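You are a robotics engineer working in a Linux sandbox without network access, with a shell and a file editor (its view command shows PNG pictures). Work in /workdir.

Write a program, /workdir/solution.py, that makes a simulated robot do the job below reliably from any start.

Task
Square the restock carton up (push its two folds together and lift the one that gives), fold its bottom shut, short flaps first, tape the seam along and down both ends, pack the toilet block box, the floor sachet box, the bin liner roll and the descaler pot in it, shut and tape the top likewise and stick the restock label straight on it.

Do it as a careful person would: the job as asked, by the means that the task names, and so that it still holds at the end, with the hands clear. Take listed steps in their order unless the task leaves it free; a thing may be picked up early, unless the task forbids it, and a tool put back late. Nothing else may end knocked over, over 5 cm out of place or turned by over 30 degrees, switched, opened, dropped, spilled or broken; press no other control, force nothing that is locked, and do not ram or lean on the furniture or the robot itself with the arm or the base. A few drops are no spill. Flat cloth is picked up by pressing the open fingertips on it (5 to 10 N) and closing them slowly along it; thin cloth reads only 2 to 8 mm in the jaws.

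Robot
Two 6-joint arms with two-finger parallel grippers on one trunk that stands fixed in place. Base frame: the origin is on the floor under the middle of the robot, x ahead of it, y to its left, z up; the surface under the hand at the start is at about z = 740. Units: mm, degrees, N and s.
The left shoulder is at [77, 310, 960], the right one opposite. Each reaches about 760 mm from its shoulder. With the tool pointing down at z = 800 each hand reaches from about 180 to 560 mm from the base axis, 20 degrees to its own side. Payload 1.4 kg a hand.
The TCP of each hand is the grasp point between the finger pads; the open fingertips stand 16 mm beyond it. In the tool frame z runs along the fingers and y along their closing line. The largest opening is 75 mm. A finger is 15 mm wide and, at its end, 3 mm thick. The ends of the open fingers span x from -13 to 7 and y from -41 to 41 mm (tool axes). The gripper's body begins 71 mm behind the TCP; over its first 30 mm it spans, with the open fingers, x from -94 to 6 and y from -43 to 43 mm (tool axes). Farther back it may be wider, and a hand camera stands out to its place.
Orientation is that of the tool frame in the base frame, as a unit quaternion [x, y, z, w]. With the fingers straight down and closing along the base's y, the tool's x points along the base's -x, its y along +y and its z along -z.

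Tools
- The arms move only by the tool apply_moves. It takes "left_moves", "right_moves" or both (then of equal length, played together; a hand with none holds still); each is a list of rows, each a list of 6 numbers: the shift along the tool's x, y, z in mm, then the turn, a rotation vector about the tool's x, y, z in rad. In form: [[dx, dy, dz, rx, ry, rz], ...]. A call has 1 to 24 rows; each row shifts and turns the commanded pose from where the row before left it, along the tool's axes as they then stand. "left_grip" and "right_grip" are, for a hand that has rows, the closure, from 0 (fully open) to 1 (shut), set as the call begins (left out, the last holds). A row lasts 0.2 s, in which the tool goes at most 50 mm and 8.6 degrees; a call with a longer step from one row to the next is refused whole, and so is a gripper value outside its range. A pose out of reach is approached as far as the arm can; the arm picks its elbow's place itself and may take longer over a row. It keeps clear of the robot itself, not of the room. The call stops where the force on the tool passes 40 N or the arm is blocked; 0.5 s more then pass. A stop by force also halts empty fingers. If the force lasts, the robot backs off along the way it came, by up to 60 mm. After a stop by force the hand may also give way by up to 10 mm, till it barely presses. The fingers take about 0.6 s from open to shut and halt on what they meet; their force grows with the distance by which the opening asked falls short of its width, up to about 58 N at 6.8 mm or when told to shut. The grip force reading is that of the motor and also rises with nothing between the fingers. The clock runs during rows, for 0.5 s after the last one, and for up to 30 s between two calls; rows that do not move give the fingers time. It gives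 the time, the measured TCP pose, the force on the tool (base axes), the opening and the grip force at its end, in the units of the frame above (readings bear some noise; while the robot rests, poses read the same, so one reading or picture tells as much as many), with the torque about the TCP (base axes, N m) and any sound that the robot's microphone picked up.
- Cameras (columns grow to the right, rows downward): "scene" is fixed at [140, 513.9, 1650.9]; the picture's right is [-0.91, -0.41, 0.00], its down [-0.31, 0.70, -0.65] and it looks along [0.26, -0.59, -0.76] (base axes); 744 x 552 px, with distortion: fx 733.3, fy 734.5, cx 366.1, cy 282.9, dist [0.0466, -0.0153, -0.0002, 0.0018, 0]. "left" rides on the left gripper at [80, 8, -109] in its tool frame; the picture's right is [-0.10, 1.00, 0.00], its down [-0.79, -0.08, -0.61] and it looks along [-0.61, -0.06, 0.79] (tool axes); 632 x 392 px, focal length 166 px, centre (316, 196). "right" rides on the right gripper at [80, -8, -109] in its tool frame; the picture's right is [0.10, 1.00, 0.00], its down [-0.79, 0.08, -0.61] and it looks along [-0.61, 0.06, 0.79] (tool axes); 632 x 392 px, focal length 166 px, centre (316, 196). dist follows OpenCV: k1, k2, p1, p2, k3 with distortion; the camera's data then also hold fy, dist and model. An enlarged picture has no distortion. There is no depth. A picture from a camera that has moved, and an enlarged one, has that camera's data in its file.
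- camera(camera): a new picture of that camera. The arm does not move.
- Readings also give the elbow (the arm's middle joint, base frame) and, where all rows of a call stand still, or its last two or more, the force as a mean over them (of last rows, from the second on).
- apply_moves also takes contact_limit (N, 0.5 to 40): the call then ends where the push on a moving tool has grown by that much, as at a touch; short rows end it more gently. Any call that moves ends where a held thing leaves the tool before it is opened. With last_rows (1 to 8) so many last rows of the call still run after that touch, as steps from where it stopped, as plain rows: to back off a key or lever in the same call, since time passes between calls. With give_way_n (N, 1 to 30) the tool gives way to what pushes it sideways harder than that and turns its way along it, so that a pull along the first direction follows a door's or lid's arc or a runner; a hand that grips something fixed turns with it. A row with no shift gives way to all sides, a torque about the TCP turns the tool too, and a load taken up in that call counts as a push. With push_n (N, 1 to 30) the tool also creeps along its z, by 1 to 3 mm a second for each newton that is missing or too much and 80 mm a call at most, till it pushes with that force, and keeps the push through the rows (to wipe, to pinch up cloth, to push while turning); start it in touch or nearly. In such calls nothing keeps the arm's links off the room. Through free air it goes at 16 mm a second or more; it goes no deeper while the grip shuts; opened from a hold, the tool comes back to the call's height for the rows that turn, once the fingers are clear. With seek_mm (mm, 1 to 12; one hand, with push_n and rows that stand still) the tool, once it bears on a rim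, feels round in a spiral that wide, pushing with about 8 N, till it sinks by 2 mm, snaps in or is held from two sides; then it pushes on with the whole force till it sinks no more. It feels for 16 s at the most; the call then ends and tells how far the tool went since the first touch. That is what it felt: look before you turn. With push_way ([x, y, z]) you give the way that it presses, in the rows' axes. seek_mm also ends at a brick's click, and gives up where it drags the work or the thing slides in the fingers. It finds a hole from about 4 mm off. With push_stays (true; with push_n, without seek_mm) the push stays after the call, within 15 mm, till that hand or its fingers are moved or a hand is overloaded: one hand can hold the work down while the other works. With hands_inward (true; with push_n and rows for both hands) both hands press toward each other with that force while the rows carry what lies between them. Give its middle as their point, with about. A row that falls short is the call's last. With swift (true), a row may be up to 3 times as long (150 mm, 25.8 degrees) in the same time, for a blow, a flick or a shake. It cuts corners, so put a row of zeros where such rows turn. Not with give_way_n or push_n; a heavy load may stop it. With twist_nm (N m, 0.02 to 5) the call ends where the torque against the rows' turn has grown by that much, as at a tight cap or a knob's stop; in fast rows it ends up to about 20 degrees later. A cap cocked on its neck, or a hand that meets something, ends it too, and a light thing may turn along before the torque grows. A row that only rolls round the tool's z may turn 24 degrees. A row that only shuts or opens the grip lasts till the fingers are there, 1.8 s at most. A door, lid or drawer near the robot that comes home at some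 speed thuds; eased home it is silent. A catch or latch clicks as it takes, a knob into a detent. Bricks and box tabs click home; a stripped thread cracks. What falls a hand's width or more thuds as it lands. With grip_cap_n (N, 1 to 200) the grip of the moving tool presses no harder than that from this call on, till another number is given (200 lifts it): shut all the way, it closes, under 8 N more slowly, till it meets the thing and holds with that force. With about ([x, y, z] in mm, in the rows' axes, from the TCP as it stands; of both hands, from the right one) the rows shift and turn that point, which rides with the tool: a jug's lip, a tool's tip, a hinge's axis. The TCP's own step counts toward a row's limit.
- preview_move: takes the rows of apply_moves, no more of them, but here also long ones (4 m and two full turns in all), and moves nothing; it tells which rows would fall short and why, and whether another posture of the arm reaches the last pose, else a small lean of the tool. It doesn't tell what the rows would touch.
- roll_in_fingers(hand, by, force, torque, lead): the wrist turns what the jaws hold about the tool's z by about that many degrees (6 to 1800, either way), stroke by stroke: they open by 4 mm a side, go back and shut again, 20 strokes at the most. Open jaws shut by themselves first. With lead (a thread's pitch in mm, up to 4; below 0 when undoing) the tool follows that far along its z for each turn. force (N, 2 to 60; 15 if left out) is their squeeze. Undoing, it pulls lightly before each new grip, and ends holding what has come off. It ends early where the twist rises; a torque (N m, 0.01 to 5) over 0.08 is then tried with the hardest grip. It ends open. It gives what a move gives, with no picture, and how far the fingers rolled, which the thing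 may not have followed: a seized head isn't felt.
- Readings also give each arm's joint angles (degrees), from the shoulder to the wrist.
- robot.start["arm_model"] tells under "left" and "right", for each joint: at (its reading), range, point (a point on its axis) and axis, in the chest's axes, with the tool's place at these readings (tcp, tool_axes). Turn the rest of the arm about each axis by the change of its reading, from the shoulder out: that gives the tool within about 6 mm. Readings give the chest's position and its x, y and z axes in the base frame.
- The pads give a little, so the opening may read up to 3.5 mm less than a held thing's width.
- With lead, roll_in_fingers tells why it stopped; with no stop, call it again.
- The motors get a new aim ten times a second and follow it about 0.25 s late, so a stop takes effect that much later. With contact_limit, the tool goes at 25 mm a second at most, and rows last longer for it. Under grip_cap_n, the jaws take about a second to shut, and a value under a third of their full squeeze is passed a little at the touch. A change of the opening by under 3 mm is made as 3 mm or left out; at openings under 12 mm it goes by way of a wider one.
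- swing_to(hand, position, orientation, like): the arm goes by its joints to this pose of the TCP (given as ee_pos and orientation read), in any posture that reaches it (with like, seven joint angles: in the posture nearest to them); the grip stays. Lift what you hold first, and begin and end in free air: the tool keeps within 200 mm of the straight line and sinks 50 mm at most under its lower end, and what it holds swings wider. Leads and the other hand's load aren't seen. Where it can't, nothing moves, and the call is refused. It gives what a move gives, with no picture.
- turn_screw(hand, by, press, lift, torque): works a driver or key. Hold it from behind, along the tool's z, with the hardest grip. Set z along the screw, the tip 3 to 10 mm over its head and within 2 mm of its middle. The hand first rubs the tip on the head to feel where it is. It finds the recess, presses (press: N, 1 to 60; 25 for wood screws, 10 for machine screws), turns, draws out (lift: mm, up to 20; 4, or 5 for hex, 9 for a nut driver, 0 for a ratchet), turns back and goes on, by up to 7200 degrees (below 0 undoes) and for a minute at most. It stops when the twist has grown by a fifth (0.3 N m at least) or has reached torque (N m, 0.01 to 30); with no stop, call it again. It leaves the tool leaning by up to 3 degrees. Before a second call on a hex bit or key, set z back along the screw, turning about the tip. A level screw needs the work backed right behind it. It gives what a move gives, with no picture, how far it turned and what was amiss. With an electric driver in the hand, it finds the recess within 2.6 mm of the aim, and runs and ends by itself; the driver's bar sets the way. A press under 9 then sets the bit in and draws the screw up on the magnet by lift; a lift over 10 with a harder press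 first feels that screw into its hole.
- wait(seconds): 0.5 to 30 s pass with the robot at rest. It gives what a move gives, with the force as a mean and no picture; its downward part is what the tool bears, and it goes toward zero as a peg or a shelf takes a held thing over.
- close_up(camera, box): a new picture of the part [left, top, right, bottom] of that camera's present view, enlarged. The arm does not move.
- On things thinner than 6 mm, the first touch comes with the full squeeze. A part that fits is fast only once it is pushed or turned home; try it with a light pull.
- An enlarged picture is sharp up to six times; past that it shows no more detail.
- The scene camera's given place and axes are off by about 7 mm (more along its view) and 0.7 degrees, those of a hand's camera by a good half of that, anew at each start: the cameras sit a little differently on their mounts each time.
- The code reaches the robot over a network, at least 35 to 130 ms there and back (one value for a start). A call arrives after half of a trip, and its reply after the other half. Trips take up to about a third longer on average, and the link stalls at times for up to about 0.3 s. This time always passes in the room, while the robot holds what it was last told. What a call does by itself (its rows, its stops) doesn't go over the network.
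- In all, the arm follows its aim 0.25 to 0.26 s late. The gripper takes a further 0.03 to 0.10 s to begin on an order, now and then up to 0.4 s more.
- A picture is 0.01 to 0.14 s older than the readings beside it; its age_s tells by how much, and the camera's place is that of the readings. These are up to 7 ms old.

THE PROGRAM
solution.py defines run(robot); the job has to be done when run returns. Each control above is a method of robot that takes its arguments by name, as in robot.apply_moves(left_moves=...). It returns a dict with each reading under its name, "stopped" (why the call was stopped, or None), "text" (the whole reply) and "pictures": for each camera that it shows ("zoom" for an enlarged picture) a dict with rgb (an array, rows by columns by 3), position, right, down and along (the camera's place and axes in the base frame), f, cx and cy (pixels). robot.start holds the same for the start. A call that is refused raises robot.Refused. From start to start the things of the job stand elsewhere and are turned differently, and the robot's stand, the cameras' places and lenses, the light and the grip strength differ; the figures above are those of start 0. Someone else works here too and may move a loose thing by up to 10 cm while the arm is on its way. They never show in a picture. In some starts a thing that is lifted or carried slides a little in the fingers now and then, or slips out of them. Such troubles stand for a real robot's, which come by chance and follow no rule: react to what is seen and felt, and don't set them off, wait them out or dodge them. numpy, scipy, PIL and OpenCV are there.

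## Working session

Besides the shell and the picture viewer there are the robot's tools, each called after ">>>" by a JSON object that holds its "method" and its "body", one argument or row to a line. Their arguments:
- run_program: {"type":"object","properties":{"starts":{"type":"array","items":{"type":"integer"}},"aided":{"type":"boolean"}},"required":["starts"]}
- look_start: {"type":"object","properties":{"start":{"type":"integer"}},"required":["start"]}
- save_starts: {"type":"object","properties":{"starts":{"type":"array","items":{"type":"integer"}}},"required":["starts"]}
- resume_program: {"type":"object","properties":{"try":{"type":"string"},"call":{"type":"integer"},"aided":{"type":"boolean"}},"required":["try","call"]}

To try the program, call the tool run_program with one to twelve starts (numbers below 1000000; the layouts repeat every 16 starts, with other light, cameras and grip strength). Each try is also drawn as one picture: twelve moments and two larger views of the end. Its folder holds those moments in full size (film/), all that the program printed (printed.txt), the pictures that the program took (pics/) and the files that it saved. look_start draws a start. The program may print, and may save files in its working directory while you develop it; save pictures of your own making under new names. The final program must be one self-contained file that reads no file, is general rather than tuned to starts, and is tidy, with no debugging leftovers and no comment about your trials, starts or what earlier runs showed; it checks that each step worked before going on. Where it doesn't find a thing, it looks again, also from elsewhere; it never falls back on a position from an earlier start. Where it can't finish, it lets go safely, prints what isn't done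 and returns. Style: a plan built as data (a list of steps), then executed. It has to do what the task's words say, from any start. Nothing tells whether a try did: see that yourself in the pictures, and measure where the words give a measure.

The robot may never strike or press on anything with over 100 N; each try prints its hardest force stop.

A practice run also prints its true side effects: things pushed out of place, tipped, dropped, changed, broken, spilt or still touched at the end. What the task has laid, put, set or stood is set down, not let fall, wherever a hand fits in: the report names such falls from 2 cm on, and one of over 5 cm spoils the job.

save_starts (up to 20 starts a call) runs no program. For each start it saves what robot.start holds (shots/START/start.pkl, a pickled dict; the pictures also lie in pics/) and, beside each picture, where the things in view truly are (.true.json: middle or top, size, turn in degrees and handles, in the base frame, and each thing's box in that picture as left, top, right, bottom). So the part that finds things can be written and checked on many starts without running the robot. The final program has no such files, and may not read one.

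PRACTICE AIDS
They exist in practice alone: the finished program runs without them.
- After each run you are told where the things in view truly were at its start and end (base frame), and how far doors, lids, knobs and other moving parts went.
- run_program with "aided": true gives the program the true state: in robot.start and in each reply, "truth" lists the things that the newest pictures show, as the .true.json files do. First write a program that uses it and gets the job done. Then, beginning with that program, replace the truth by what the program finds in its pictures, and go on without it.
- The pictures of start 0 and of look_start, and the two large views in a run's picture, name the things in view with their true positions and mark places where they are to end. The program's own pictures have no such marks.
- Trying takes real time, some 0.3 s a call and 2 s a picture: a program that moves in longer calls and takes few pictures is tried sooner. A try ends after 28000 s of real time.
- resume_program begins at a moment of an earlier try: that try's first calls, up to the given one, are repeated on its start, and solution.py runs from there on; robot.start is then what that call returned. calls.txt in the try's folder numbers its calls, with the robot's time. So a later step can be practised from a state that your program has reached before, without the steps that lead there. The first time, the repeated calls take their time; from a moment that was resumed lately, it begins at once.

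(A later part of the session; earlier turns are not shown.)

```bash
cd /workdir; wc -l core.py sight.py carton.py scene.py job.py devjob.py sol_dev.py; cat devjob.py; cat sol_dev.py
```

```text
   424 core.py
   396 sight.py
   179 carton.py
   551 scene.py
   814 job.py
   113 devjob.py
     6 sol_dev.py
  2483 total
import sys,pickle,builtins,traceback,os,resource,time
from job import *
START=time.time()
np.set_printoptions(precision=1,suppress=True,linewidth=200)
def log(*a):
    with open('log.txt','a') as f: builtins.print(*[round(float(v),2) if isinstance(v,(float,np.floating)) else v for v in a],file=f)
import job as _j,scene as _s
_j.print=_s.print=lambda *a:log('PRINT',*a)
OFF0={'left':np.array([-.65,.2,.6,1.85,-2.05,-4.75]),'right':np.array([.1,.05,-.45,-4.85,.35,-1.6])}
BASE0={'left':np.array([10.3,-1,3.2]),'right':np.array([-20.5,1.9,1.])}
PIV={'left top':(120,0,46.5),'right top':(-120,0,46.5),'back top':(0,85,51),'front top':(0,-85,51),'left bottom':(120,0,-46.5),'right bottom':(-120,0,-46.5),'back bottom':(0,85,-51),'front bottom':(0,-85,-51)}
def kabsch(A,B):
    A,B=np.array(A,float),np.array(B,float); R=Rotation.align_vectors(B-B.mean(0),A-A.mean(0))[0].as_matrix(); return pose(B.mean(0),R,A.mean(0))
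class Dev(Job):
    n=0; t=0; truth={}; last=None; shown=()
    def __getstate__(s): return {k:v for k,v in s.__dict__.items() if k not in('robot','last')}
    def note(s,*a): log('  ',*a)
    def trouble(s,e):
        log('!!!!! TROUBLE',repr(e)[:300],[f.lineno for f in traceback.extract_tb(e.__traceback__)])
        s.troubles=getattr(s,'troubles',0)+1
        s.watch('trouble',800,None if 'carton' in s.at else [450,-130,780])
        if s.troubles>getattr(s,'most',6): raise SystemError('enough')
    def take(s,r):
        super().take(r); s.last=r; s.t=r.get('time_s',s.t)
        if r.get('pictures') and not getattr(s,'pictured',0): s.truth={}
        s.pictured=bool(r.get('pictures'))
        s.truth={**s.truth,**{t['name']:t for t in r.get('truth',[])}}
        if hasattr(s,'started'): s.n+=1
        extra=[l for l in r.get('text','').split('\n') if l and not l.startswith(('time_s','chest','left_','right_','left joints','right joints','stops so far','Camera','camera','The picture','zoom')) and 'rip' not in l]
        if extra and not r.get('pictures'): log('  >>',s.n,s.t,str(extra)[:300])
        return r
    def move(s,*a,**k):
        if s.t>getattr(s,'until',2100): raise SystemError('time is up')
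        try: super().move(*a,**k)
        finally:
            with open('all.txt','a') as f: builtins.print(s.n,s.t,*[f'| {a.name[0]} {place(a.now,a.point).round()} e{(place(a.now,a.point)-place(a.aim,a.point)).round()} P{np.round(a.push)} F{a.force.round()} w{a.width:.0f} q{a.q.round()}' for a in s.arms],file=f)
    def mark(s,tag=''):
        os.makedirs('st',exist_ok=True); pickle.dump(s,open(f'st/{s.n}.pkl','wb'))
        if tag: log('== mark',s.n,tag)
    def zoom_at(s,c,X,size):
        from vis import proj
        if c=='scene': p=s.scene; Wd,Hd=744,552
        else:
            a=getattr(s,c); k=a.side; T=a.now; R=T[:3,:3]; Wd,Hd=632,392
            p=dict(position=T[:3,3]+R@[80,8*k,-109],right=R@[-.098*k,.995,0],down=R@[-.79,-.078*k,-.608],along=R@[-.605,-.06*k,.794],f=166,cx=316,cy=196)
        u,v=proj(p,np.array(X,float)); z=(np.array(X)-p['position'])@p['along']
        if not np.isfinite(u): u,v,z=316,196,1
        w=min(p['f']*size/z,Wd); hh=w*Hd/Wd
        u=np.clip(u,w/2,Wd-w/2); v=np.clip(v,hh/2,Hd-hh/2)
        return s.take(s.robot.close_up(camera=c,box=[int(b) for b in (u-w/2,v-hh/2,u+w/2,v+hh/2)]))
    def true_box(s):
        A,B=[],[]
        for k,p in PIV.items():
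            t=s.truth.get(f'restock carton {k} flap')
            if t: A.append(p); B.append(t['pivot'])
        return kabsch(A,B) if len(A)>=3 else None
    def true_pose(s,n):
        if n=='carton':
            T=s.true_box()
            if T is None: return None
            return T
        if n=='flat carton':
            t=s.truth.get('restock carton'); return t and pose(np.array(t['centre']),spin(UP,t['yaw']+180.))
        t=next((t for k,t in s.truth.items() if k.endswith({'label':'restock label'}.get(n,n))),None)
        if not t: return None
        return pose(np.array(t['handles'][0]),spin(UP,t['yaw']),HANDLE) if 'gun' in n else pose(np.array(t['centre']),spin(UP,t['yaw']))
    def sighted(s,name,views,T,shares):
        Q=s.true_pose(name); s.ns=getattr(s,'ns',0)+1
        log('  see',s.ns,name,len(views),T[:3,3].round(),round(heading(T[:3,0])),(shares*100).round(),*(() if Q is None else ('ERR',(T-Q)[:3,3].round(),round(wrap(heading(T[:3,0])-heading(Q[:3,0]),180),1))))
        if len(views)<8: os.makedirs('see',exist_ok=True); pickle.dump(dict(name=name,views=views,guess=s.at[name],T=T,Q=Q,form=s.form,maybe=s.maybe,truth=s.truth,at=s.at),open(f'see/{s.ns}.pkl','wb'))
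    def roller(s,row): Tape(s).L(str(tuple(round(float(v),1) for v in row)))
    def upright(s):
        T=s.true_box()
        if T is not None:
            x=T[:3,0]*np.sign(T[:3,0]@s.box[:3,0]); s.box=pose(T[:3,3],axes(UP,x))
    def watch(s,tag,size=650,at=None,cam='scene'):
        s.shown=next((v for f in traceback.extract_stack() for k,v in (('pack',tuple(GOODS)),('_label',('restock label',))) if f.name.endswith(k)),())
        r=s.zoom_at(cam,s.box[:3,3]+[0,0,40] if at is None else at,size)
        os.makedirs('w',exist_ok=True); cv2.imwrite(f'w/{s.n:04d} {tag}.png',r['pictures']['zoom']['rgb'][...,::-1])
        log(f'{tag} #{s.n} t{s.t:.0f}',*[f'| {a.name[0]} {a.tip.round()} err {(a.tip-place(a.aim,TIP)).round()} F{a.force.round()} w{a.width:.0f}' for a in s.arms])
        T=s.true_box(); ang={n[15:].replace(' flap','').replace(' wall','W').replace(' bottom','B').replace(' top','T').replace('ront','').replace('ack','').replace('eft','').replace('ight',''):round(t['now']) for n,t in s.truth.items() if n.startswith('restock carton') and 'now' in t}
        log('     ',*(() if T is None else (T[:3,3].round(),'hd',round(heading(T[:3,0])),'z',(T[:3,2]*100).round())),' '.join(f'{k}{v}' for k,v in sorted(ang.items())),*[(k[:5],t['centre'],t['yaw'],t['tilt']) for k,t in s.truth.items() if any(k.endswith(n) for n in s.shown)])
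        s.mark()
def load(robot,run,call):
    s=pickle.load(open(f'/workdir/runs/{run}/st/{call}.pkl','rb')); s.robot=robot; s.n=call
    Rig.take(s,robot.start); return s
def fresh(robot,cache=True):
    s=Dev(robot); s.started=True; s.cache=cache
    s.scene={k:np.array(v) if isinstance(v,list) else v for k,v in robot.start['pictures']['scene'].items() if k!='rgb'}
    return s
def stock(s):
    f='/workdir/sv/c%s.pkl'%os.getcwd().split('start')[-1]
    if s.cache and os.path.exists(f):
        cal,s.at=pickle.load(open(f,'rb'))
        for a,c in zip(s.arms,cal): a.offset,a.base,a.lens,a.tint,a.eye,a.focal=c; s.rest(a)
    else:
        t=time.process_time(); Job.take_stock(s); log('stock',s.t,'cpu',time.process_time()-t)
        pickle.dump(([(a.offset,a.base,a.lens,a.tint,a.eye,a.focal) for a in s.arms],s.at),open(f,'wb'))
PLAN[0]=PLAN[0]._replace(action=stock)
def guard(f):
    def run(robot):
        try: f(robot)
        except Exception: log(traceback.format_exc()[-700:])
    return run
def true_gun(j):
    t=j.truth.get('red tape gun')
    return t and (t['centre'],t['yaw'],t['tilt'],t['handles'],t['size'])
class Tape:
    def __init__(s,j): s.j=j; s.u=j.box[:3,0]
    def L(s,tag):
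        j=s.j; R=j.right; G=np.linalg.inv(j.box)@R.now@np.linalg.inv(j.held[2]); A=np.linalg.inv(j.box)@R.aim@np.linalg.inv(j.held[2])
        log(tag,f'#{j.n} roller',G[:3,3]-[0,0,53],'err',G[:3,3]-A[:3,3],'gam',round(np.degrees(np.arctan2(-G[2,0],G[0,0]))),'tilt',(G[:3,2][[0,2]]*57.3),'F',R.force@j.box[:3,:3],'w',R.width,'L',place(np.linalg.inv(j.box),j.left.tip).round(),'rip',j.heard.count('rip'),'SNAP'*j.heard.count('snap')); j.mark()
import os,sys; os.environ['OMP_NUM_THREADS']=os.environ['OPENBLAS_NUM_THREADS']='1'; sys.path.insert(0,'/workdir')
from devjob import *
cv2.setNumThreads(1)
@guard
def run(robot):
    j=fresh(robot); execute(j,0)
```

```bash
cd /workdir; cat job.py
```

```text
from scene import *
from itertools import islice


class Opening(Carrying):
    """Making room, squaring the carton up and turning it."""

    @staticmethod
    def beside(path, point, way):
        """Where a fingertip comes in, presses at a point of a thing that goes along a path, and leaves;
        and the ways in which it presses. The path rests for two moments at either end."""
        ways, back, over = path[:, :3, :3] @ way, np.zeros((len(path), 1)), np.zeros((len(path), 1))
        back[[0, 1, -2, -1]], over[[0, -1]] = 19, 30
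        return place(path, point) - back * ways + over * UP, ways

    def clamp(self, tracks, ways, force, width=0):
        """Take the carton between the hands, lead it along their tracks and let it go."""
        left, right = self.arms
        self.gather([tracks[left][0], tracks[right][0]], (width, width))
        for arm in self.arms:
            arm.point = TIP - np.sign(tracks[arm][2, :3, 1] @ ways[arm][2]) * np.array([0, width / 2, 0])
        self.move({arm: track[1:3] for arm, track in tracks.items()}, mm=9)
        spans = []
        for k in range(2, len(tracks[left]) - 2):
            self.move({arm: track[k] for arm, track in tracks.items()}, {arm: force * ways[arm][k] for arm in tracks}, mm=13, deg=4)
            spans.append(np.linalg.norm(left.working - right.working))
            if k % 2: self.watch(f'clamped {spans[-1]:.0f}', 650, (left.tip + right.tip) / 2)
            if spans[-1] < spans[0] - 8 - force:
                raise Failed('the carton has slipped from between the hands')
        self.unclamp(tracks)
        left.point = right.point = TIP

    def unclamp(self, tracks):
        self.move({arm: [arm.now, *shifted(arm.now, (track[-2:] - track[-3])[:, :3, 3])] for arm, track in tracks.items()},
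                  dict.fromkeys(tracks, np.zeros((3, 3))), mm=10)

    def sliding(self, name, goal, grips, steep):
        """The tracks in which two fingertips slide a thing over the table, the ways in which they press, and the score.
        The grips give each hand a point on the thing and a way to press."""
        path = np.array([between(self.at[name], goal, t) for t in np.linspace(-0.5, 1.5, 9).clip(0, 1)])
        room, tracks, ways, scores = [[*TRUNK, *self.room(name), *self.shape(T)] for T in path], {}, {}, []
        others = [block(pose(point), (150, 150, 2000)) for point in place(path, grips[1][0])]
        for arm, grip in zip(self.arms, grips):
            points, ways[arm] = self.beside(path, *grip)
            bite = ways[arm] @ STANCES[:, :, 2].T + 0.35 * (ways[arm] @ STANCES[:, :, 0].T).clip(None, 0)
            tracks[arm], score = arm.stroke(points, [near + [other] for near, other in zip(room, others)], arm.hand(0, 20),
                                            4 * unit(ways[arm] - steep * UP) @ STANCES[:, :, 2].T - 1e5 * (bite < -0.1))
            others = [arm.body(T, 0, 55) for T in tracks[arm]]
            scores.append(score)
        return tracks, ways, min(scores)

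    def move_carton(self, goal):
        tracks, ways, score = self.sliding('carton', goal, [([side * (LONG / 2 + 5), 45, 10], [-side, 0, 0]) for side in (1, -1)], 0.6)
        self.note('shove', 'both', 'score', score, tracks[self.left][2, :3, 2], tracks[self.right][2, :3, 2])
        if score <= 0:
            raise Failed('the hands cannot reach to slide the carton')
        self.clamp(tracks, ways, 8)
        self.box = goal
        self.look('carton', 50, 20)

    def dragging(self, goal):
        """Ways to slide the flat carton by two spots on its top, the handiest first."""
        x, y = grid(np.arange(100, -261, -60), [-100, -30, 30, 100])
        spots = np.c_[x, y, 0 * x + 8]
        ends = place(np.array([self.at['flat carton'], goal]), spots)
        strain = [np.abs(np.linalg.norm(ends[..., :2] - [60, 300 * arm.side], axis=-1) - 360).max(0) ** 2 / 1e4
                  + (260 - ends[..., 0].min(0)).clip(0) / 20 + np.abs(y) / 200 for arm in self.arms]
        costs = strain[0][:, None] + strain[1] + np.abs(ends[0, :, None, 1] - ends[0, :, 1] - 280) / 40
        for pair in np.transpose(np.unravel_index(np.argsort(costs, axis=None)[:3], costs.shape)):
            self.note('spots', spots[pair, :2].ravel())
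            yield self.sliding('flat carton', goal, [(spot, -UP) for spot in spots[pair]], 0)

    def move_flat(self, goal, tracks):
        """Press two fingertips on the flat carton and draw it along."""
        self.gather([track[0] for track in tracks.values()], (0, 0))
        self.confirm('flat carton')
        self.move({arm: track[1:3] for arm, track in tracks.items()}, mm=9)
        self.move({arm: track[2] for arm, track in tracks.items()}, dict.fromkeys(tracks, -5 * UP))
        self.watch('pressed', 650, goal[:3, 3])
        ways = {arm: np.diff(place(track[2:-2], TIP), axis=0) for arm, track in tracks.items()}
        self.move({arm: track[3:-2] for arm, track in tracks.items()},
                  {arm: 2.2 * way / np.linalg.norm(way, axis=1, keepdims=True).clip(4) - 5 * UP for arm, way in ways.items()}, mm=9, deg=4)
        self.watch('drawn', 650, goal[:3, 3])
        self.unclamp(tracks)
        self.at['flat carton'] = goal
        self.look('flat carton', 60, 25)

    def squaring(self, flat):
        """For each hand: the best track along which to open a flat carton, the point that does it, and its score."""
        along, near = flat[:3, 0], flat[:3, 1]
        inward, away, flip = grid([24, 30, 36, 43], np.arange(-10, 51, 6), [1, -1])
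        arc = np.array([0, 30, 60, 90, 115, 140])
        paths = {self.left: [[FOLD_A + 12, 0, 60], [FOLD_A + 12, 0, 1], [FOLD_A - 5, 0, 1]],
                 self.right: np.r_[[[FOLD_C - 22, 0, 60], [FOLD_C - 22, 0, 0]], np.c_[FOLD_B - 175 * cos(arc), 0 * arc, 7 + 165 * sin(arc)]]}
        plans = {}
        for arm, path in paths.items():
            way = -UP - arm.side * np.outer(np.tan(np.radians(inward)), along) - np.outer(np.tan(np.radians(away)), near)
            point = TIP - np.outer(flip, [0, 20, 0]) * (arm is self.right)
            tracks = pose(place(flat, path), axes(way, flip[:, None] * near)[:, None], point[:, None])
            scores = arm.rate(tracks, [[*TRUNK, *self.room('flat carton')]] * len(path), arm.hand(40 * (arm is self.right), 35))
            liking = -np.abs(away - 16) / 80 - np.abs(inward - (43 if arm is self.left else 30)) / 25
            k = np.argmax(np.where(scores > 0, scores.clip(None, 1) + liking, scores - 9))
            plans[arm] = tracks[k], point[k], min(scores[k], (arm.strength(tracks[k, 1], -arm.side * along) - 14) / 3.5)
        return plans

    def squarable(self, flat):
        return min(score for _, _, score in self.squaring(flat).values())

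    def choose_station(self):
        """The spot nearest to the arms' favourite where the carton has room to stand and turn."""
        spots = np.transpose(grid(np.arange(400, 490, 10), np.arange(-190, -80, 10), [TABLE + 20]))
        lack = (140 - self.inside(spots)).clip(0) + (185 - clearance(spots[:, None] + [NONE, 40 * UP], 0, self.room('flat carton')[1:])).clip(0)
        self.station = spots[np.argmin(2 * lack + np.linalg.norm(spots[:, :2] - STATION, axis=1)), :2]

    def flat_move(self):
        """The nearest pose to which the flat carton can be slid and at which both hands reach its folds well, and the hands' tracks."""
        flat = self.at['flat carton']
        x, y, turn = grid(*[np.arange(-200, 201, 25)] * 2, np.arange(-45, 46, 15))
        poses = pose(flat[:3, 3] + np.c_[x, y, 0 * x], spin(UP, turn) @ flat[:3, :3])
        rim = dotted(rectangle(FOLD_C, FOLD_A, -136, 136, 4), 60)[0]
        here, there, room = place(flat, rim), place(poses, rim), self.room('flat carton')[1:]
        away, gap = np.linalg.norm(there - here, axis=-1).mean(1), clearance(here, 0, room)
        free = np.all([clearance(here + t * (there - here), 0, room) > min(30, gap + 30 * t) for t in (0.25, 0.5, 0.75, 1)], 0)
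        free &= (self.inside(there).min(1) > -20) & (away > 1)
        goals = (goal for goal in poses[free][np.argsort(away[free])] if self.squarable(goal) > 1.1)
        for goal in islice(goals, 10):
            self.note('flat goal', step(flat, goal) * [1, 1, 1, 57, 57, 57])
            for tracks, _, score in self.dragging(goal):
                self.note('nudge', 'both', 'score', score, tracks[self.left][2, :3, 2], tracks[self.right][2, :3, 2])
                if score > 0.4:
                    return goal, tracks
        raise Failed('there is no place to square the carton up')

    def clear_goods(self, flats, hands=()):
        """Move the goods that lie where the hands, the flat carton or the opened one need room, or that it would shut in."""
        keep_out = [*self.keep_out(), *hands] + [block(flat, (440, 300, 200), [-80, 0, 0]) for flat in flats]
        with self.without('flat carton', *GOODS):
            keep_out += [arm.body(plan[0][1], 40, 15) for arm, plan in self.squaring(flats[-1]).items()]
            guns = [T for T in (self.at['tape gun'], self.gun_readying()[3]) if T is not None]
        keep_out += [(place(T, GUN[:, :3]), GUN[:, 3] + 32) for T in guns]
        box = self.facing(self.station, UPRIGHT, PACKING)
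        for name in [*GOODS] * 2:
            later = max(self.on_table(arm, name, self.at[name][None], self.grips(name)[0], carton(box, WIDEST)).max()
                        for arm in self.arms)
            if self.intrusion(name, keep_out) > 5 or later < 0.2:
                way = self.staging(name, box, keep_out, 0.45)
                if way[0] > 0.12:
                    self.carry(name, *way)

    def make_room(self):
        """Choose where the carton is to stand, clear the goods from there and slide the flat carton within reach."""
        if 'carton' in self.at:
            return
        if self.attempt > 1:
            self.ready_gun()
        for _ in range(4):
            flat = self.at['flat carton']
            with self.without(*GOODS):
                self.choose_station()
                if self.squarable(flat) > 0.5:
                    break
                goal, tracks = self.flat_move()
            self.clear_goods([between(flat, goal, t) for t in np.linspace(0, 1, 4)],
                             [arm.body(T, 0, 15) for arm, track in tracks.items() for T in track[1:-1:2]])
            self.move_flat(goal, tracks)
        self.clear_goods([self.at['flat carton']])
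        self.choose_station()
        self.note('station', self.station)

    def square_up(self):
        """Push the two folds together, lift the one that gives, and bend the walls over till they stay square."""
        left, right = self.arms
        if 'carton' in self.at:
            return
        plans = self.squaring(self.at['flat carton'])
        self.note('square', 'both', 'score', min(plan[2] for plan in plans.values()))
        if min(score for _, _, score in plans.values()) < 0.25:
            raise Failed('the hands cannot reach the folds')
        self.gather([track[0] for track, _, _ in plans.values()], (0, 40))
        self.confirm('flat carton')
        flat, right.point = self.at['flat carton'], plans[right][1]
        along = flat[:3, 0]

        def to(arm, point):
            return pose(point, plans[arm][0][0, :3, :3], arm.point)

        def arc(angles, lower=0):
            angles, lower = np.asarray(angles), np.asarray(lower)
            return to(right, fold + np.outer(172 - 172 * cos(angles) - 0.5 * lower, along) + np.outer(172 * sin(angles) - lower, UP))

        def squeeze(force, track):
            track = np.reshape(track, (-1, 4, 4))
            self.move({left: [left.aim] * len(track), right: track}, {left: -force * along - 8 * UP, right: force * along}, mm=4)
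            if (right.working - place(right.aim, right.point)) @ along > 12 + force:
                self.slips += 1
                raise Failed('a fingertip has slipped off its fold')
            return np.linalg.norm(left.working - right.working)

        spots = {left: place(flat, [FOLD_A + 11, 0, 0]), right: place(flat, [FOLD_C - 16, 0, 0])}
        self.move({arm: to(arm, spot + np.outer([25, 8], UP)) for arm, spot in spots.items()}, mm=10)
        self.move({arm: to(arm, spot) for arm, spot in spots.items()}, dict.fromkeys(self.arms, -2 * UP), mm=3)
        table = right.working[2]
        self.note('table', left.working, right.working)
        if max(table, left.working[2]) > TABLE + 12:
            raise Failed('a fingertip has not come down on the table')
        self.move({left: to(left, left.working), right: to(right, right.working + 6 * UP)}, {left: -8 * UP, right: NONE})
        fold = np.r_[(left.working - (FOLD_A - FOLD_C + 4) * along)[:2], table + 5]
        self.go(right, to(right, fold), mm=4)
        self.go(right, to(right, fold + 3 * along), push=3 * along, mm=4)
        fold, hardest, miss = right.working - 1.5 * along, min(24, *[arm.strength(arm.now, -arm.side * along) for arm in self.arms]), 0
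        hook = np.outer([-10, -12, -10, -4, 2], along) + np.outer([4, 24, 0, 0, 0], UP)
        for rise in np.array([7.5, 8.5, 6.5, 9.2]) - 0.8 * (self.slips % 3):
            fold[2] = table + rise
            for _ in range(8):
                self.go(right, to(right, fold + hook - miss * UP), push=np.zeros((5, 3)), mm=6)
                self.note(rise, right.working - fold, 'miss', miss)
                if abs(right.working[2] - fold[2]) < 1:
                    break
                miss += 0.7 * (right.working[2] - fold[2])
            squeeze(4, right.aim)
            shut = squeeze(10, to(right, right.working - 1.5 * along + UP))
            squeeze(hardest, shifted(right.aim, 10 * UP))
            self.go(right, arc([8, 14]), mm=4)
            squeeze(10, arc([22, 30]))
            span = squeeze(6, arc([37, 44, 50], [1, 4, 7]))
            self.watch('lifted', 600, flat[:3, 3] - 85 * along)
            self.note(shut, span)
            if span < shut - 29:
                break
            squeeze(4, arc([40, 30, 20, 10, 0]))
        else:
            raise Failed('the flat carton does not give')
        flat = shifted(flat, along * ((left.working - flat[:3, 3]) @ along - FOLD_A))
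        angles = np.arange(55, 91, 5)
        forces = np.interp(angles, [35, 60, 90], [7, 4, 3])[:, None] * along
        self.move({left: [left.aim] * len(angles), right: arc(angles, np.interp(angles, [35, 80], [0, 20]))},
                  {left: -forces - 6 * UP, right: forces - 3 * UP}, mm=15)
        self.move({left: left.aim, right: right.aim}, {left: NONE, right: along - 12 * UP})
        if np.linalg.norm(right.working - place(right.aim, right.point)) > 40:
            squeeze(3, arc(np.arange(80, -1, -10)))
            raise Failed('the carton has not opened')
        self.flat, self.form = self.at.pop('flat carton'), Form(corner=80)
        self.box = pose(place(flat, [-15, 0, WIDE / 2]), axes(flat[:3, 1], along))
        self.go(left, shifted(left.aim, 25 * along + 30 * UP))
        self.park(left)
< truncated lines 246-527 >
...expect((90, 90, 90, 28), (90, 90, 90, -20))
        self.look('carton', arms=[right])
        if self.form.upper != SHUT:
            raise Failed('the far flap still stands up')

    def gun_seat(self):
        """How the tape gun sits between the pads, going by the dark ring on its roll."""
        view, seat = self.snap(self.right, (66, 0, 566, 310)), np.zeros(3)
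        ring = cv2.morphologyEx(np.log(view.rgb[..., 0] + np.float32(6)), cv2.MORPH_BLACKHAT, np.ones((11, 11))).clip(0, 1)
        for mm, counts in ((1.5, (16, 3, 26)), (0.6, (4, 4, 4)), (0.2, (5, 5, 5))):
            seats = seat + np.transpose(grid(*[np.arange(-n, n + 1) * mm for n in counts])) * [1, 1, 0.64]
            where = view.pixels(GUN_RING, self.right.now @ np.linalg.inv(slipped(seats)))
            fits = sample(cv2.GaussianBlur(ring, (0, 0), 0.7 + 1.5 * mm), where).mean(1)
            seat = seats[fits.argmax()]
        self.note('seat', seat, fits.max())
        if fits.max() < 0.3:
            raise Failed('the tape gun does not sit right in the jaws')
        return seat

    def follow_gun(self, first):
        """Allow for how far the tape gun has slipped since it sat as at first."""
        name, arm, grip, origin = self.held
        slip = (self.gun_seat() - first) * [1, 0, 1]
        self.hold(name, arm, slipped(slip * (np.abs(slip) > [3, 0, 1.5])), origin)
        arm.point = place(np.linalg.inv(self.held[2]), NONE)
        if not np.allclose(grip, self.held[2]):
            self.go(arm, arm.aim @ np.linalg.inv(grip) @ self.held[2], mm=7, deg=3)

    def roll(self, frame, path, hold, cant=0):
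        """Lead the gun's roller along rows of (x, z, lean, push along the seam, push down), while the left
        hand keeps the carton where it is. Returns how often the tape was heard to unroll."""
        left, right, seam = self.left, self.right, frame[:3, 0]
        x, z, lean, along, down = np.transpose(path)
        self.move({right: gun_pose(frame, x, z, lean, cant) @ self.held[2], left: [left.aim] * len(x)},
                  {right: np.outer(along, seam) - np.outer(down, UP), left: -np.outer(0.65 * along, seam) - hold * UP}, mm=7, deg=3)
        self.roller(path[-1])
        if np.linalg.norm(right.working - place(right.aim, right.point)) > 28:
            raise Failed('the roller is stuck')
        return self.heard.count('rip')

    def aside(self, grip=TAPING_GRIP):
        """The best pose for the left hand to hold the carton out of the tape gun's way, and its score."""
        left, right, box = self.left, self.right, self.box
        ahead = [(10, 10, 95), (60, 10, 110), (112, 10, 128), (144, 0, 145), (134, -20, 155), (134, -62, 155), (140, -60, 115)]
        guns = np.array([gun_pose(box, *row) for row in ahead])
        obstacles = [right.body(T @ grip, 22, 70) for T in guns] + [(place(T, GUN[:, :3]), GUN[:, 3] + 10) for T in guns]
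        x, k = grid([20, 60, 95], np.flatnonzero(STANCES[:, 2, 2] < -0.5))
        spots = pose(place(box, np.c_[x, 0 * x - 55, 0 * x + TOP + 2]), STANCES[k], TIP)
        scores = left.rate(spots[:, None], [[*TRUNK, *self.room(), *self.shape(upper=SHUT), *obstacles]], left.hand(0, 30))
        best = np.argmax(np.where(scores > 0, scores - x / 200, scores - 1))
        self.note('aside', 'left', 'score', scores[best])
        return spots[best], scores[best]

    def hold_aside(self):
        """Move the left hand from the seam to where the tape gun can pass it."""
        left, box, (hold, score) = self.left, self.box, self.aside(self.held[2])
        if score < -0.8:
            raise Failed('the left hand has no room to hold the carton')
        self.go(left, left.aim, push=NONE)
        self.go(left, shifted(left.aim, 25 * UP + 10 * box[:3, 0]), mm=10)
        self.reach(left, shifted(hold, 25 * UP), 0)
        self.go(left, hold, mm=8)
        self.go(left, hold, push=-8 * UP)
        self.watch('half')

    def tape(self):
        """Roll one strip up the near end wall, along the seam and down the far end wall, and cut it there."""
        left, right, box = self.left, self.right, self.box
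        self.grasp('tape gun', right, TAPING_GRIP)
        seat = self.gun_seat()
        self.go(right, shifted(right.aim, 60 * UP), mm=15)
        self.reach(right, gun_pose(box, -165, -66, 80) @ TAPING_GRIP)
        self.follow_gun(seat)
        self.roll(box, [(-135, -66, 80, 0, 0), (-133, -66, 80, 5, 0)], 15)
        frame = box @ pose([place(np.linalg.inv(box), right.working)[0] + 133, 0, 0])
        near = self.roll(frame, [(-133, -7, 80, 5, -0.8)], 15)
        if not near:
            raise Failed('the tape does not take on the end wall')
        self.roll(frame, [(-135, -7, 80, 0, 0), (-141, 0, 82, 0, 0), (-139, 20, 85, 0, 0), (-128, 28, 88, 0, 0), (-111, 28, 90, 0, 0)], 15)
        self.follow_gun(seat)
        along = self.roll(frame, [(-111, 14, 90, 0, 1), (-111, 11, 90, 0, 7)], 12)
        frame = frame @ pose([0, 0, place(np.linalg.inv(box), right.working)[2] - TOP - 11])
        along += self.roll(frame, [(-60, 11, 92, 0.5, 7)], 12) + self.roll(frame, [(10, 11, 95, 0.5, 7)], 12)
        self.hold_aside()
        self.follow_gun(seat)
        along += self.roll(frame, [(112, 11, 128, 0.5, 7)], 8)
        self.roll(frame, [(112, 12, 130, 0, 0), (120, 24, 134, 0, 0), (140, 20, 140, 0, 0), (150, 2, 148, 0, 0), (148, -16, 155, 0, 0)], 12, 3)
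        far = self.roll(frame, [(136, -16, 155, 0, 0), (134, -16, 155, -4.5, 0)], 15, 3)
        frame = frame @ pose([place(np.linalg.inv(frame), right.working)[0] - 134, 0, 0])
        far += self.roll(frame, [(134, -66, 155, -4.5, 0.5)], 15, 3)
        self.note('rips', near, along, far)
        for lean in (130, 122, 114):
            self.roll(frame, [(max(136, 122 + 12 * cos(lean) + 28.6 * sin(lean)), -64, lean, -4.5, 0)], 15)
            if 'snap' in self.heard:
                break
        self.roll(frame, [(140, -62, lean, 0, 0), (160, -50, 125, 0, 0), (165, 35, 115, 0, 0)], 5)
        self.go(left, left.aim, push=NONE)
        self.go(left, shifted(left.aim, 40 * UP), mm=10)
        self.reform(taped=True)
        self.watch('taped')
        self.park(left)
        self.follow_gun(seat)
        self.set_down()
        views = self.look('carton', 40, 15)
        self.watch('taped2', 400)
        seam = self.shows(views, place(self.box, dotted(rectangle(-115, 115, -8, 8, TOP), 10)[0]), 'orange')
        self.note('seam', seam)
        if seam < 0.6 or not far:
            raise Failed('the tape does not cover the seam and both ends')


class Job(Closing):
    """The whole job."""

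    def labelling(self, box):
        """The best way to lay the label on the carton at this pose: its score, the arm and the grip."""
        tilt, skew, flip = grid([15, 22, 29, 36], np.arange(-45, 46, 15), [1, -1])
        grips = pose([0, -44, 0], spin(UP, skew) @ axes(np.c_[0 * tilt, cos(tilt), -sin(tilt)], flip[:, None] * [1, 0, 0]), TIP)
        picks, puts, ways = self.at['label'] @ grips, box @ LABEL_PLACE @ grips, []
        room = [[*TRUNK, *self.room(), *self.shape(box)]] * 3
        for arm in self.arms:
            scores = np.minimum(*[arm.rate(np.stack([T @ pose(-50 * UP), T, shifted(T, 70 * UP)], 1), room, arm.hand(width, bare))
                                  for T, width, bare in ((picks, 24, 30), (puts, 10, 50))])
            scores = np.where(scores > 0, scores.clip(None, 0.9) - np.abs(skew) / 100 - np.abs(tilt - 25) / 100, scores - 1)
            ways.append((scores.max(), arm, grips[scores.argmax()]))
        return max(ways, key=lambda way: way[0])

    def present(self):
        """Move the carton to where a hand can lay the label on it."""
        x, y, turn = grid([-40, 0, 40], [-80, -40, 0], [75, 90, 105])
        boxes = pose(np.c_[self.station + np.c_[x, y], 0 * x + UPRIGHT], spin(UP, turn))
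        rim = place(boxes, dotted(rectangle(-122, 122, -87, 87, 0), 60)[0])
        boxes = boxes[(clearance(rim, 0, self.room()[1:]) > 20) & (self.inside(rim).min(1) > 0)]
        merits = [self.labelling(box)[0] - np.linalg.norm(step(self.box, box) * [1, 1, 1, 0, 0, 100]) / 600 for box in boxes]
        if merits and max(merits) > self.labelling(self.box)[0] + 0.1:
            self.move_carton(boxes[np.argmax(merits)])

    def peel_label(self):
        """Pinch the label by its free end and lift it off its feeder."""
        if self.label:
            return
        score, arm, grip = self.labelling(self.box)
        self.note('label', arm.name, 'score', score, grip[:3, 2])
        if score < -1:
            raise Failed('no hand can bring the label to the carton')
        self.park(self.other(arm))
        self.reach(arm, self.at['label'] @ grip @ pose(-50 * UP), 26)
        self.confirm('label', [arm])
        pick = self.at['label'] @ grip
        self.go(arm, pick, mm=10)
        self.settle(arm, place(pick, TIP))
        self.go(arm, arm.aim, width=0)
        self.watch('pinched', 300, pick[:3, 3], arm.name)
        self.go(arm, shifted(pick, 95 * UP), mm=6)
        self.watch('peeled', 300, arm.tip, arm.name)
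        points = place(self.at['label'], filled(LABEL))
        left_behind = self.shows(self.glance(points, arms=[arm]), points, 'white')
        self.note('left behind', left_behind)
        if left_behind > 0.7:
            raise Failed('the label is still on its feeder')
        x, y = grid([-30, 0, 30], [0, 30])
        arm.held = np.c_[place(np.linalg.inv(grip), np.c_[x, y - 10, -25 - y]), np.full(6, 22)]
        self.label = arm, grip

    def dabbing(self, arm, points, others):
        """The best track in which a fingertip comes down on these points of the label, and its score."""
        points = place(self.box @ LABEL_PLACE, np.c_[points, np.zeros(len(points))])
        stances = STANCES[STANCES[:, 2, 2] < -0.5]
        tracks = pose(points, stances[:, None], TIP)
        scores = arm.rate(tracks, [[*TRUNK, *self.room(), *self.shape(), *others]] * len(points), arm.hand(0, 30))
        scores = np.where(scores > 0, scores.clip(None, 1) - stances[:, 2, 2], scores)
        self.note('dab', arm.name, 'score', scores.max(), stances[scores.argmax(), :, 2])
        return tracks[scores.argmax()], scores.max()

    def press(self, arm, T):
        self.go(arm, [shifted(T, 22 * UP), shifted(T, 6 * UP)], mm=16)
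        self.go(arm, [T, T], push=np.outer([2, 7], -UP))

    def lift(self, arm):
        self.go(arm, [arm.aim, shifted(arm.aim, 22 * UP)], push=np.zeros((2, 3)), mm=11)

    def lay_label(self):
        """Bring the label's hanging end down on the carton first, lay the rest after it, and hold it
        down with the other hand while the fingers come off its glue."""
        if not self.label:
            return
        arm, grip = self.label
        helper, droop = self.other(arm), np.array([60, 44, 33, 22, 11, 0])
        way = self.box @ LABEL_PLACE @ pose(np.c_[0 * droop, 97 - 97 * cos(droop.clip(0, 44)), 105 * sin(droop)]) @ grip
        self.reach(arm, way[0])
        self.watch('over', 400)
        arm.held = NOTHING
        self.go(arm, way[1:], mm=6)
        self.go(arm, arm.aim, push=-3 * UP)
        self.watch('laid', 400)
        track, score = self.dabbing(helper, [(0, 30)], [arm.body(width=12, berth=60)])
        if score > 0:
            self.reach(helper, shifted(track[0], 22 * UP), 0)
            self.press(helper, track[0])
        self.go(arm, arm.aim, push=NONE, width=12)
        self.label = None
        self.watch('opened', 400)
        self.go(arm, [way[-1] @ pose(-25 * UP), way[-1] @ pose(-60 * UP)], mm=6)
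        self.watch('let go', 400)
        self.lift(helper)

    def smooth_label(self):
        """Press the label down all over, and see that it lies on the carton's top."""
        self.clear()
        self.look('carton')
        points = [(0, 0), (24, -38), (-24, -38), (-24, 0), (-24, 38), (24, 38), (24, 0)]
        arm, (track, score) = max(((arm, self.dabbing(arm, points, [])) for arm in self.arms), key=lambda way: way[1][1])
        if score <= 0:
            raise Failed('no hand can reach the label')
        self.reach(arm, shifted(track[0], 22 * UP), 0)
        for T in track:
            self.press(arm, T)
            self.lift(arm)
        self.watch('dabbed', 400)
        T, shares, _ = MODELS['stuck label'].fit(self.look('carton'), self.box @ LABEL_PLACE, 30, 20)
        off = step(self.box @ LABEL_PLACE, T)
        self.note('stuck', off[:2], np.degrees(off[5]), shares * 100)
        if shares[0] < 0.6:
            raise Failed('the label is not on the carton')
        if abs(np.degrees(off[5])) > 8:
            print(f'The label is stuck {abs(np.degrees(off[5])):.0f} degrees askew.')


class Step(NamedTuple):
    what: str
    action: Callable
    args: tuple = ()
    back: int = 0       # how many earlier steps a failure undoes


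def closing(end):
    return [Step('lay the tape gun ready', Job.ready_gun),
            Step(f'spread the long {end} flaps', Job.spread),
            Step(f'fold the short {end} flaps in', Job.fold_short, back=1),
            Step(f'bend the near {end} flap over them', Job.bend_near, back=1),
            Step(f'shut the near {end} flap', Job.shut_near),
            Step(f'bend the far {end} flap', Job.bend_far, back=1),
            Step(f'shut the far {end} flap', Job.shut_far, back=2),
            Step(f'tape the {end}', Job.tape, back=7)]


PLAN = [Step('find the things', Job.take_stock),
        Step('make room for the carton', Job.make_room),
        Step('square the carton up', Job.square_up, back=1),
        Step('stand it bottom up', Job.stand_up, (ON_FLAPS, FOLDING)),
        *closing('bottom'),
        Step('lay the carton on its side', Job.turn_over),
        Step('stand it on its bottom', Job.stand_up, (UPRIGHT, PACKING)),
        Step('spread the long top flaps', Job.spread),
        *[Step(f'pack the {name}', Job.pack, (name,)) for name in GOODS],
        *closing('top'),
        Step('put the tape gun back', Job.return_gun),
        Step('turn the carton for the label', Job.present),
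        Step('peel the label off', Job.peel_label),
        Step('lay the label on the carton', Job.lay_label),
        Step('press the label down', Job.smooth_label),
        Step('draw the hands clear', Job.clear)]
TRIES = 5


def execute(job, k=0):
    failures = [0] * len(PLAN)
    while k < len(PLAN):
        what, action, args, back = PLAN[k]
        job.attempt = sum(failures[k:k + 2])
        job.begin(k, what)
        try:
            action(job, *args)
            k += 1
        except (Failed, job.robot.Refused) as trouble:
            print(f'Could not {what}: {trouble}.')
            job.trouble(trouble)
            failures[k] += 1
            job.recover()
            if failures[k] == TRIES:
                print('Not done: ' + '; '.join(later.what for later in PLAN[k:]) + '.')
                return
            k = k - back if 'carton' in job.at else min(k, 1)
    print('The job is done.')


def run(robot):
    execute(Job(robot))
```

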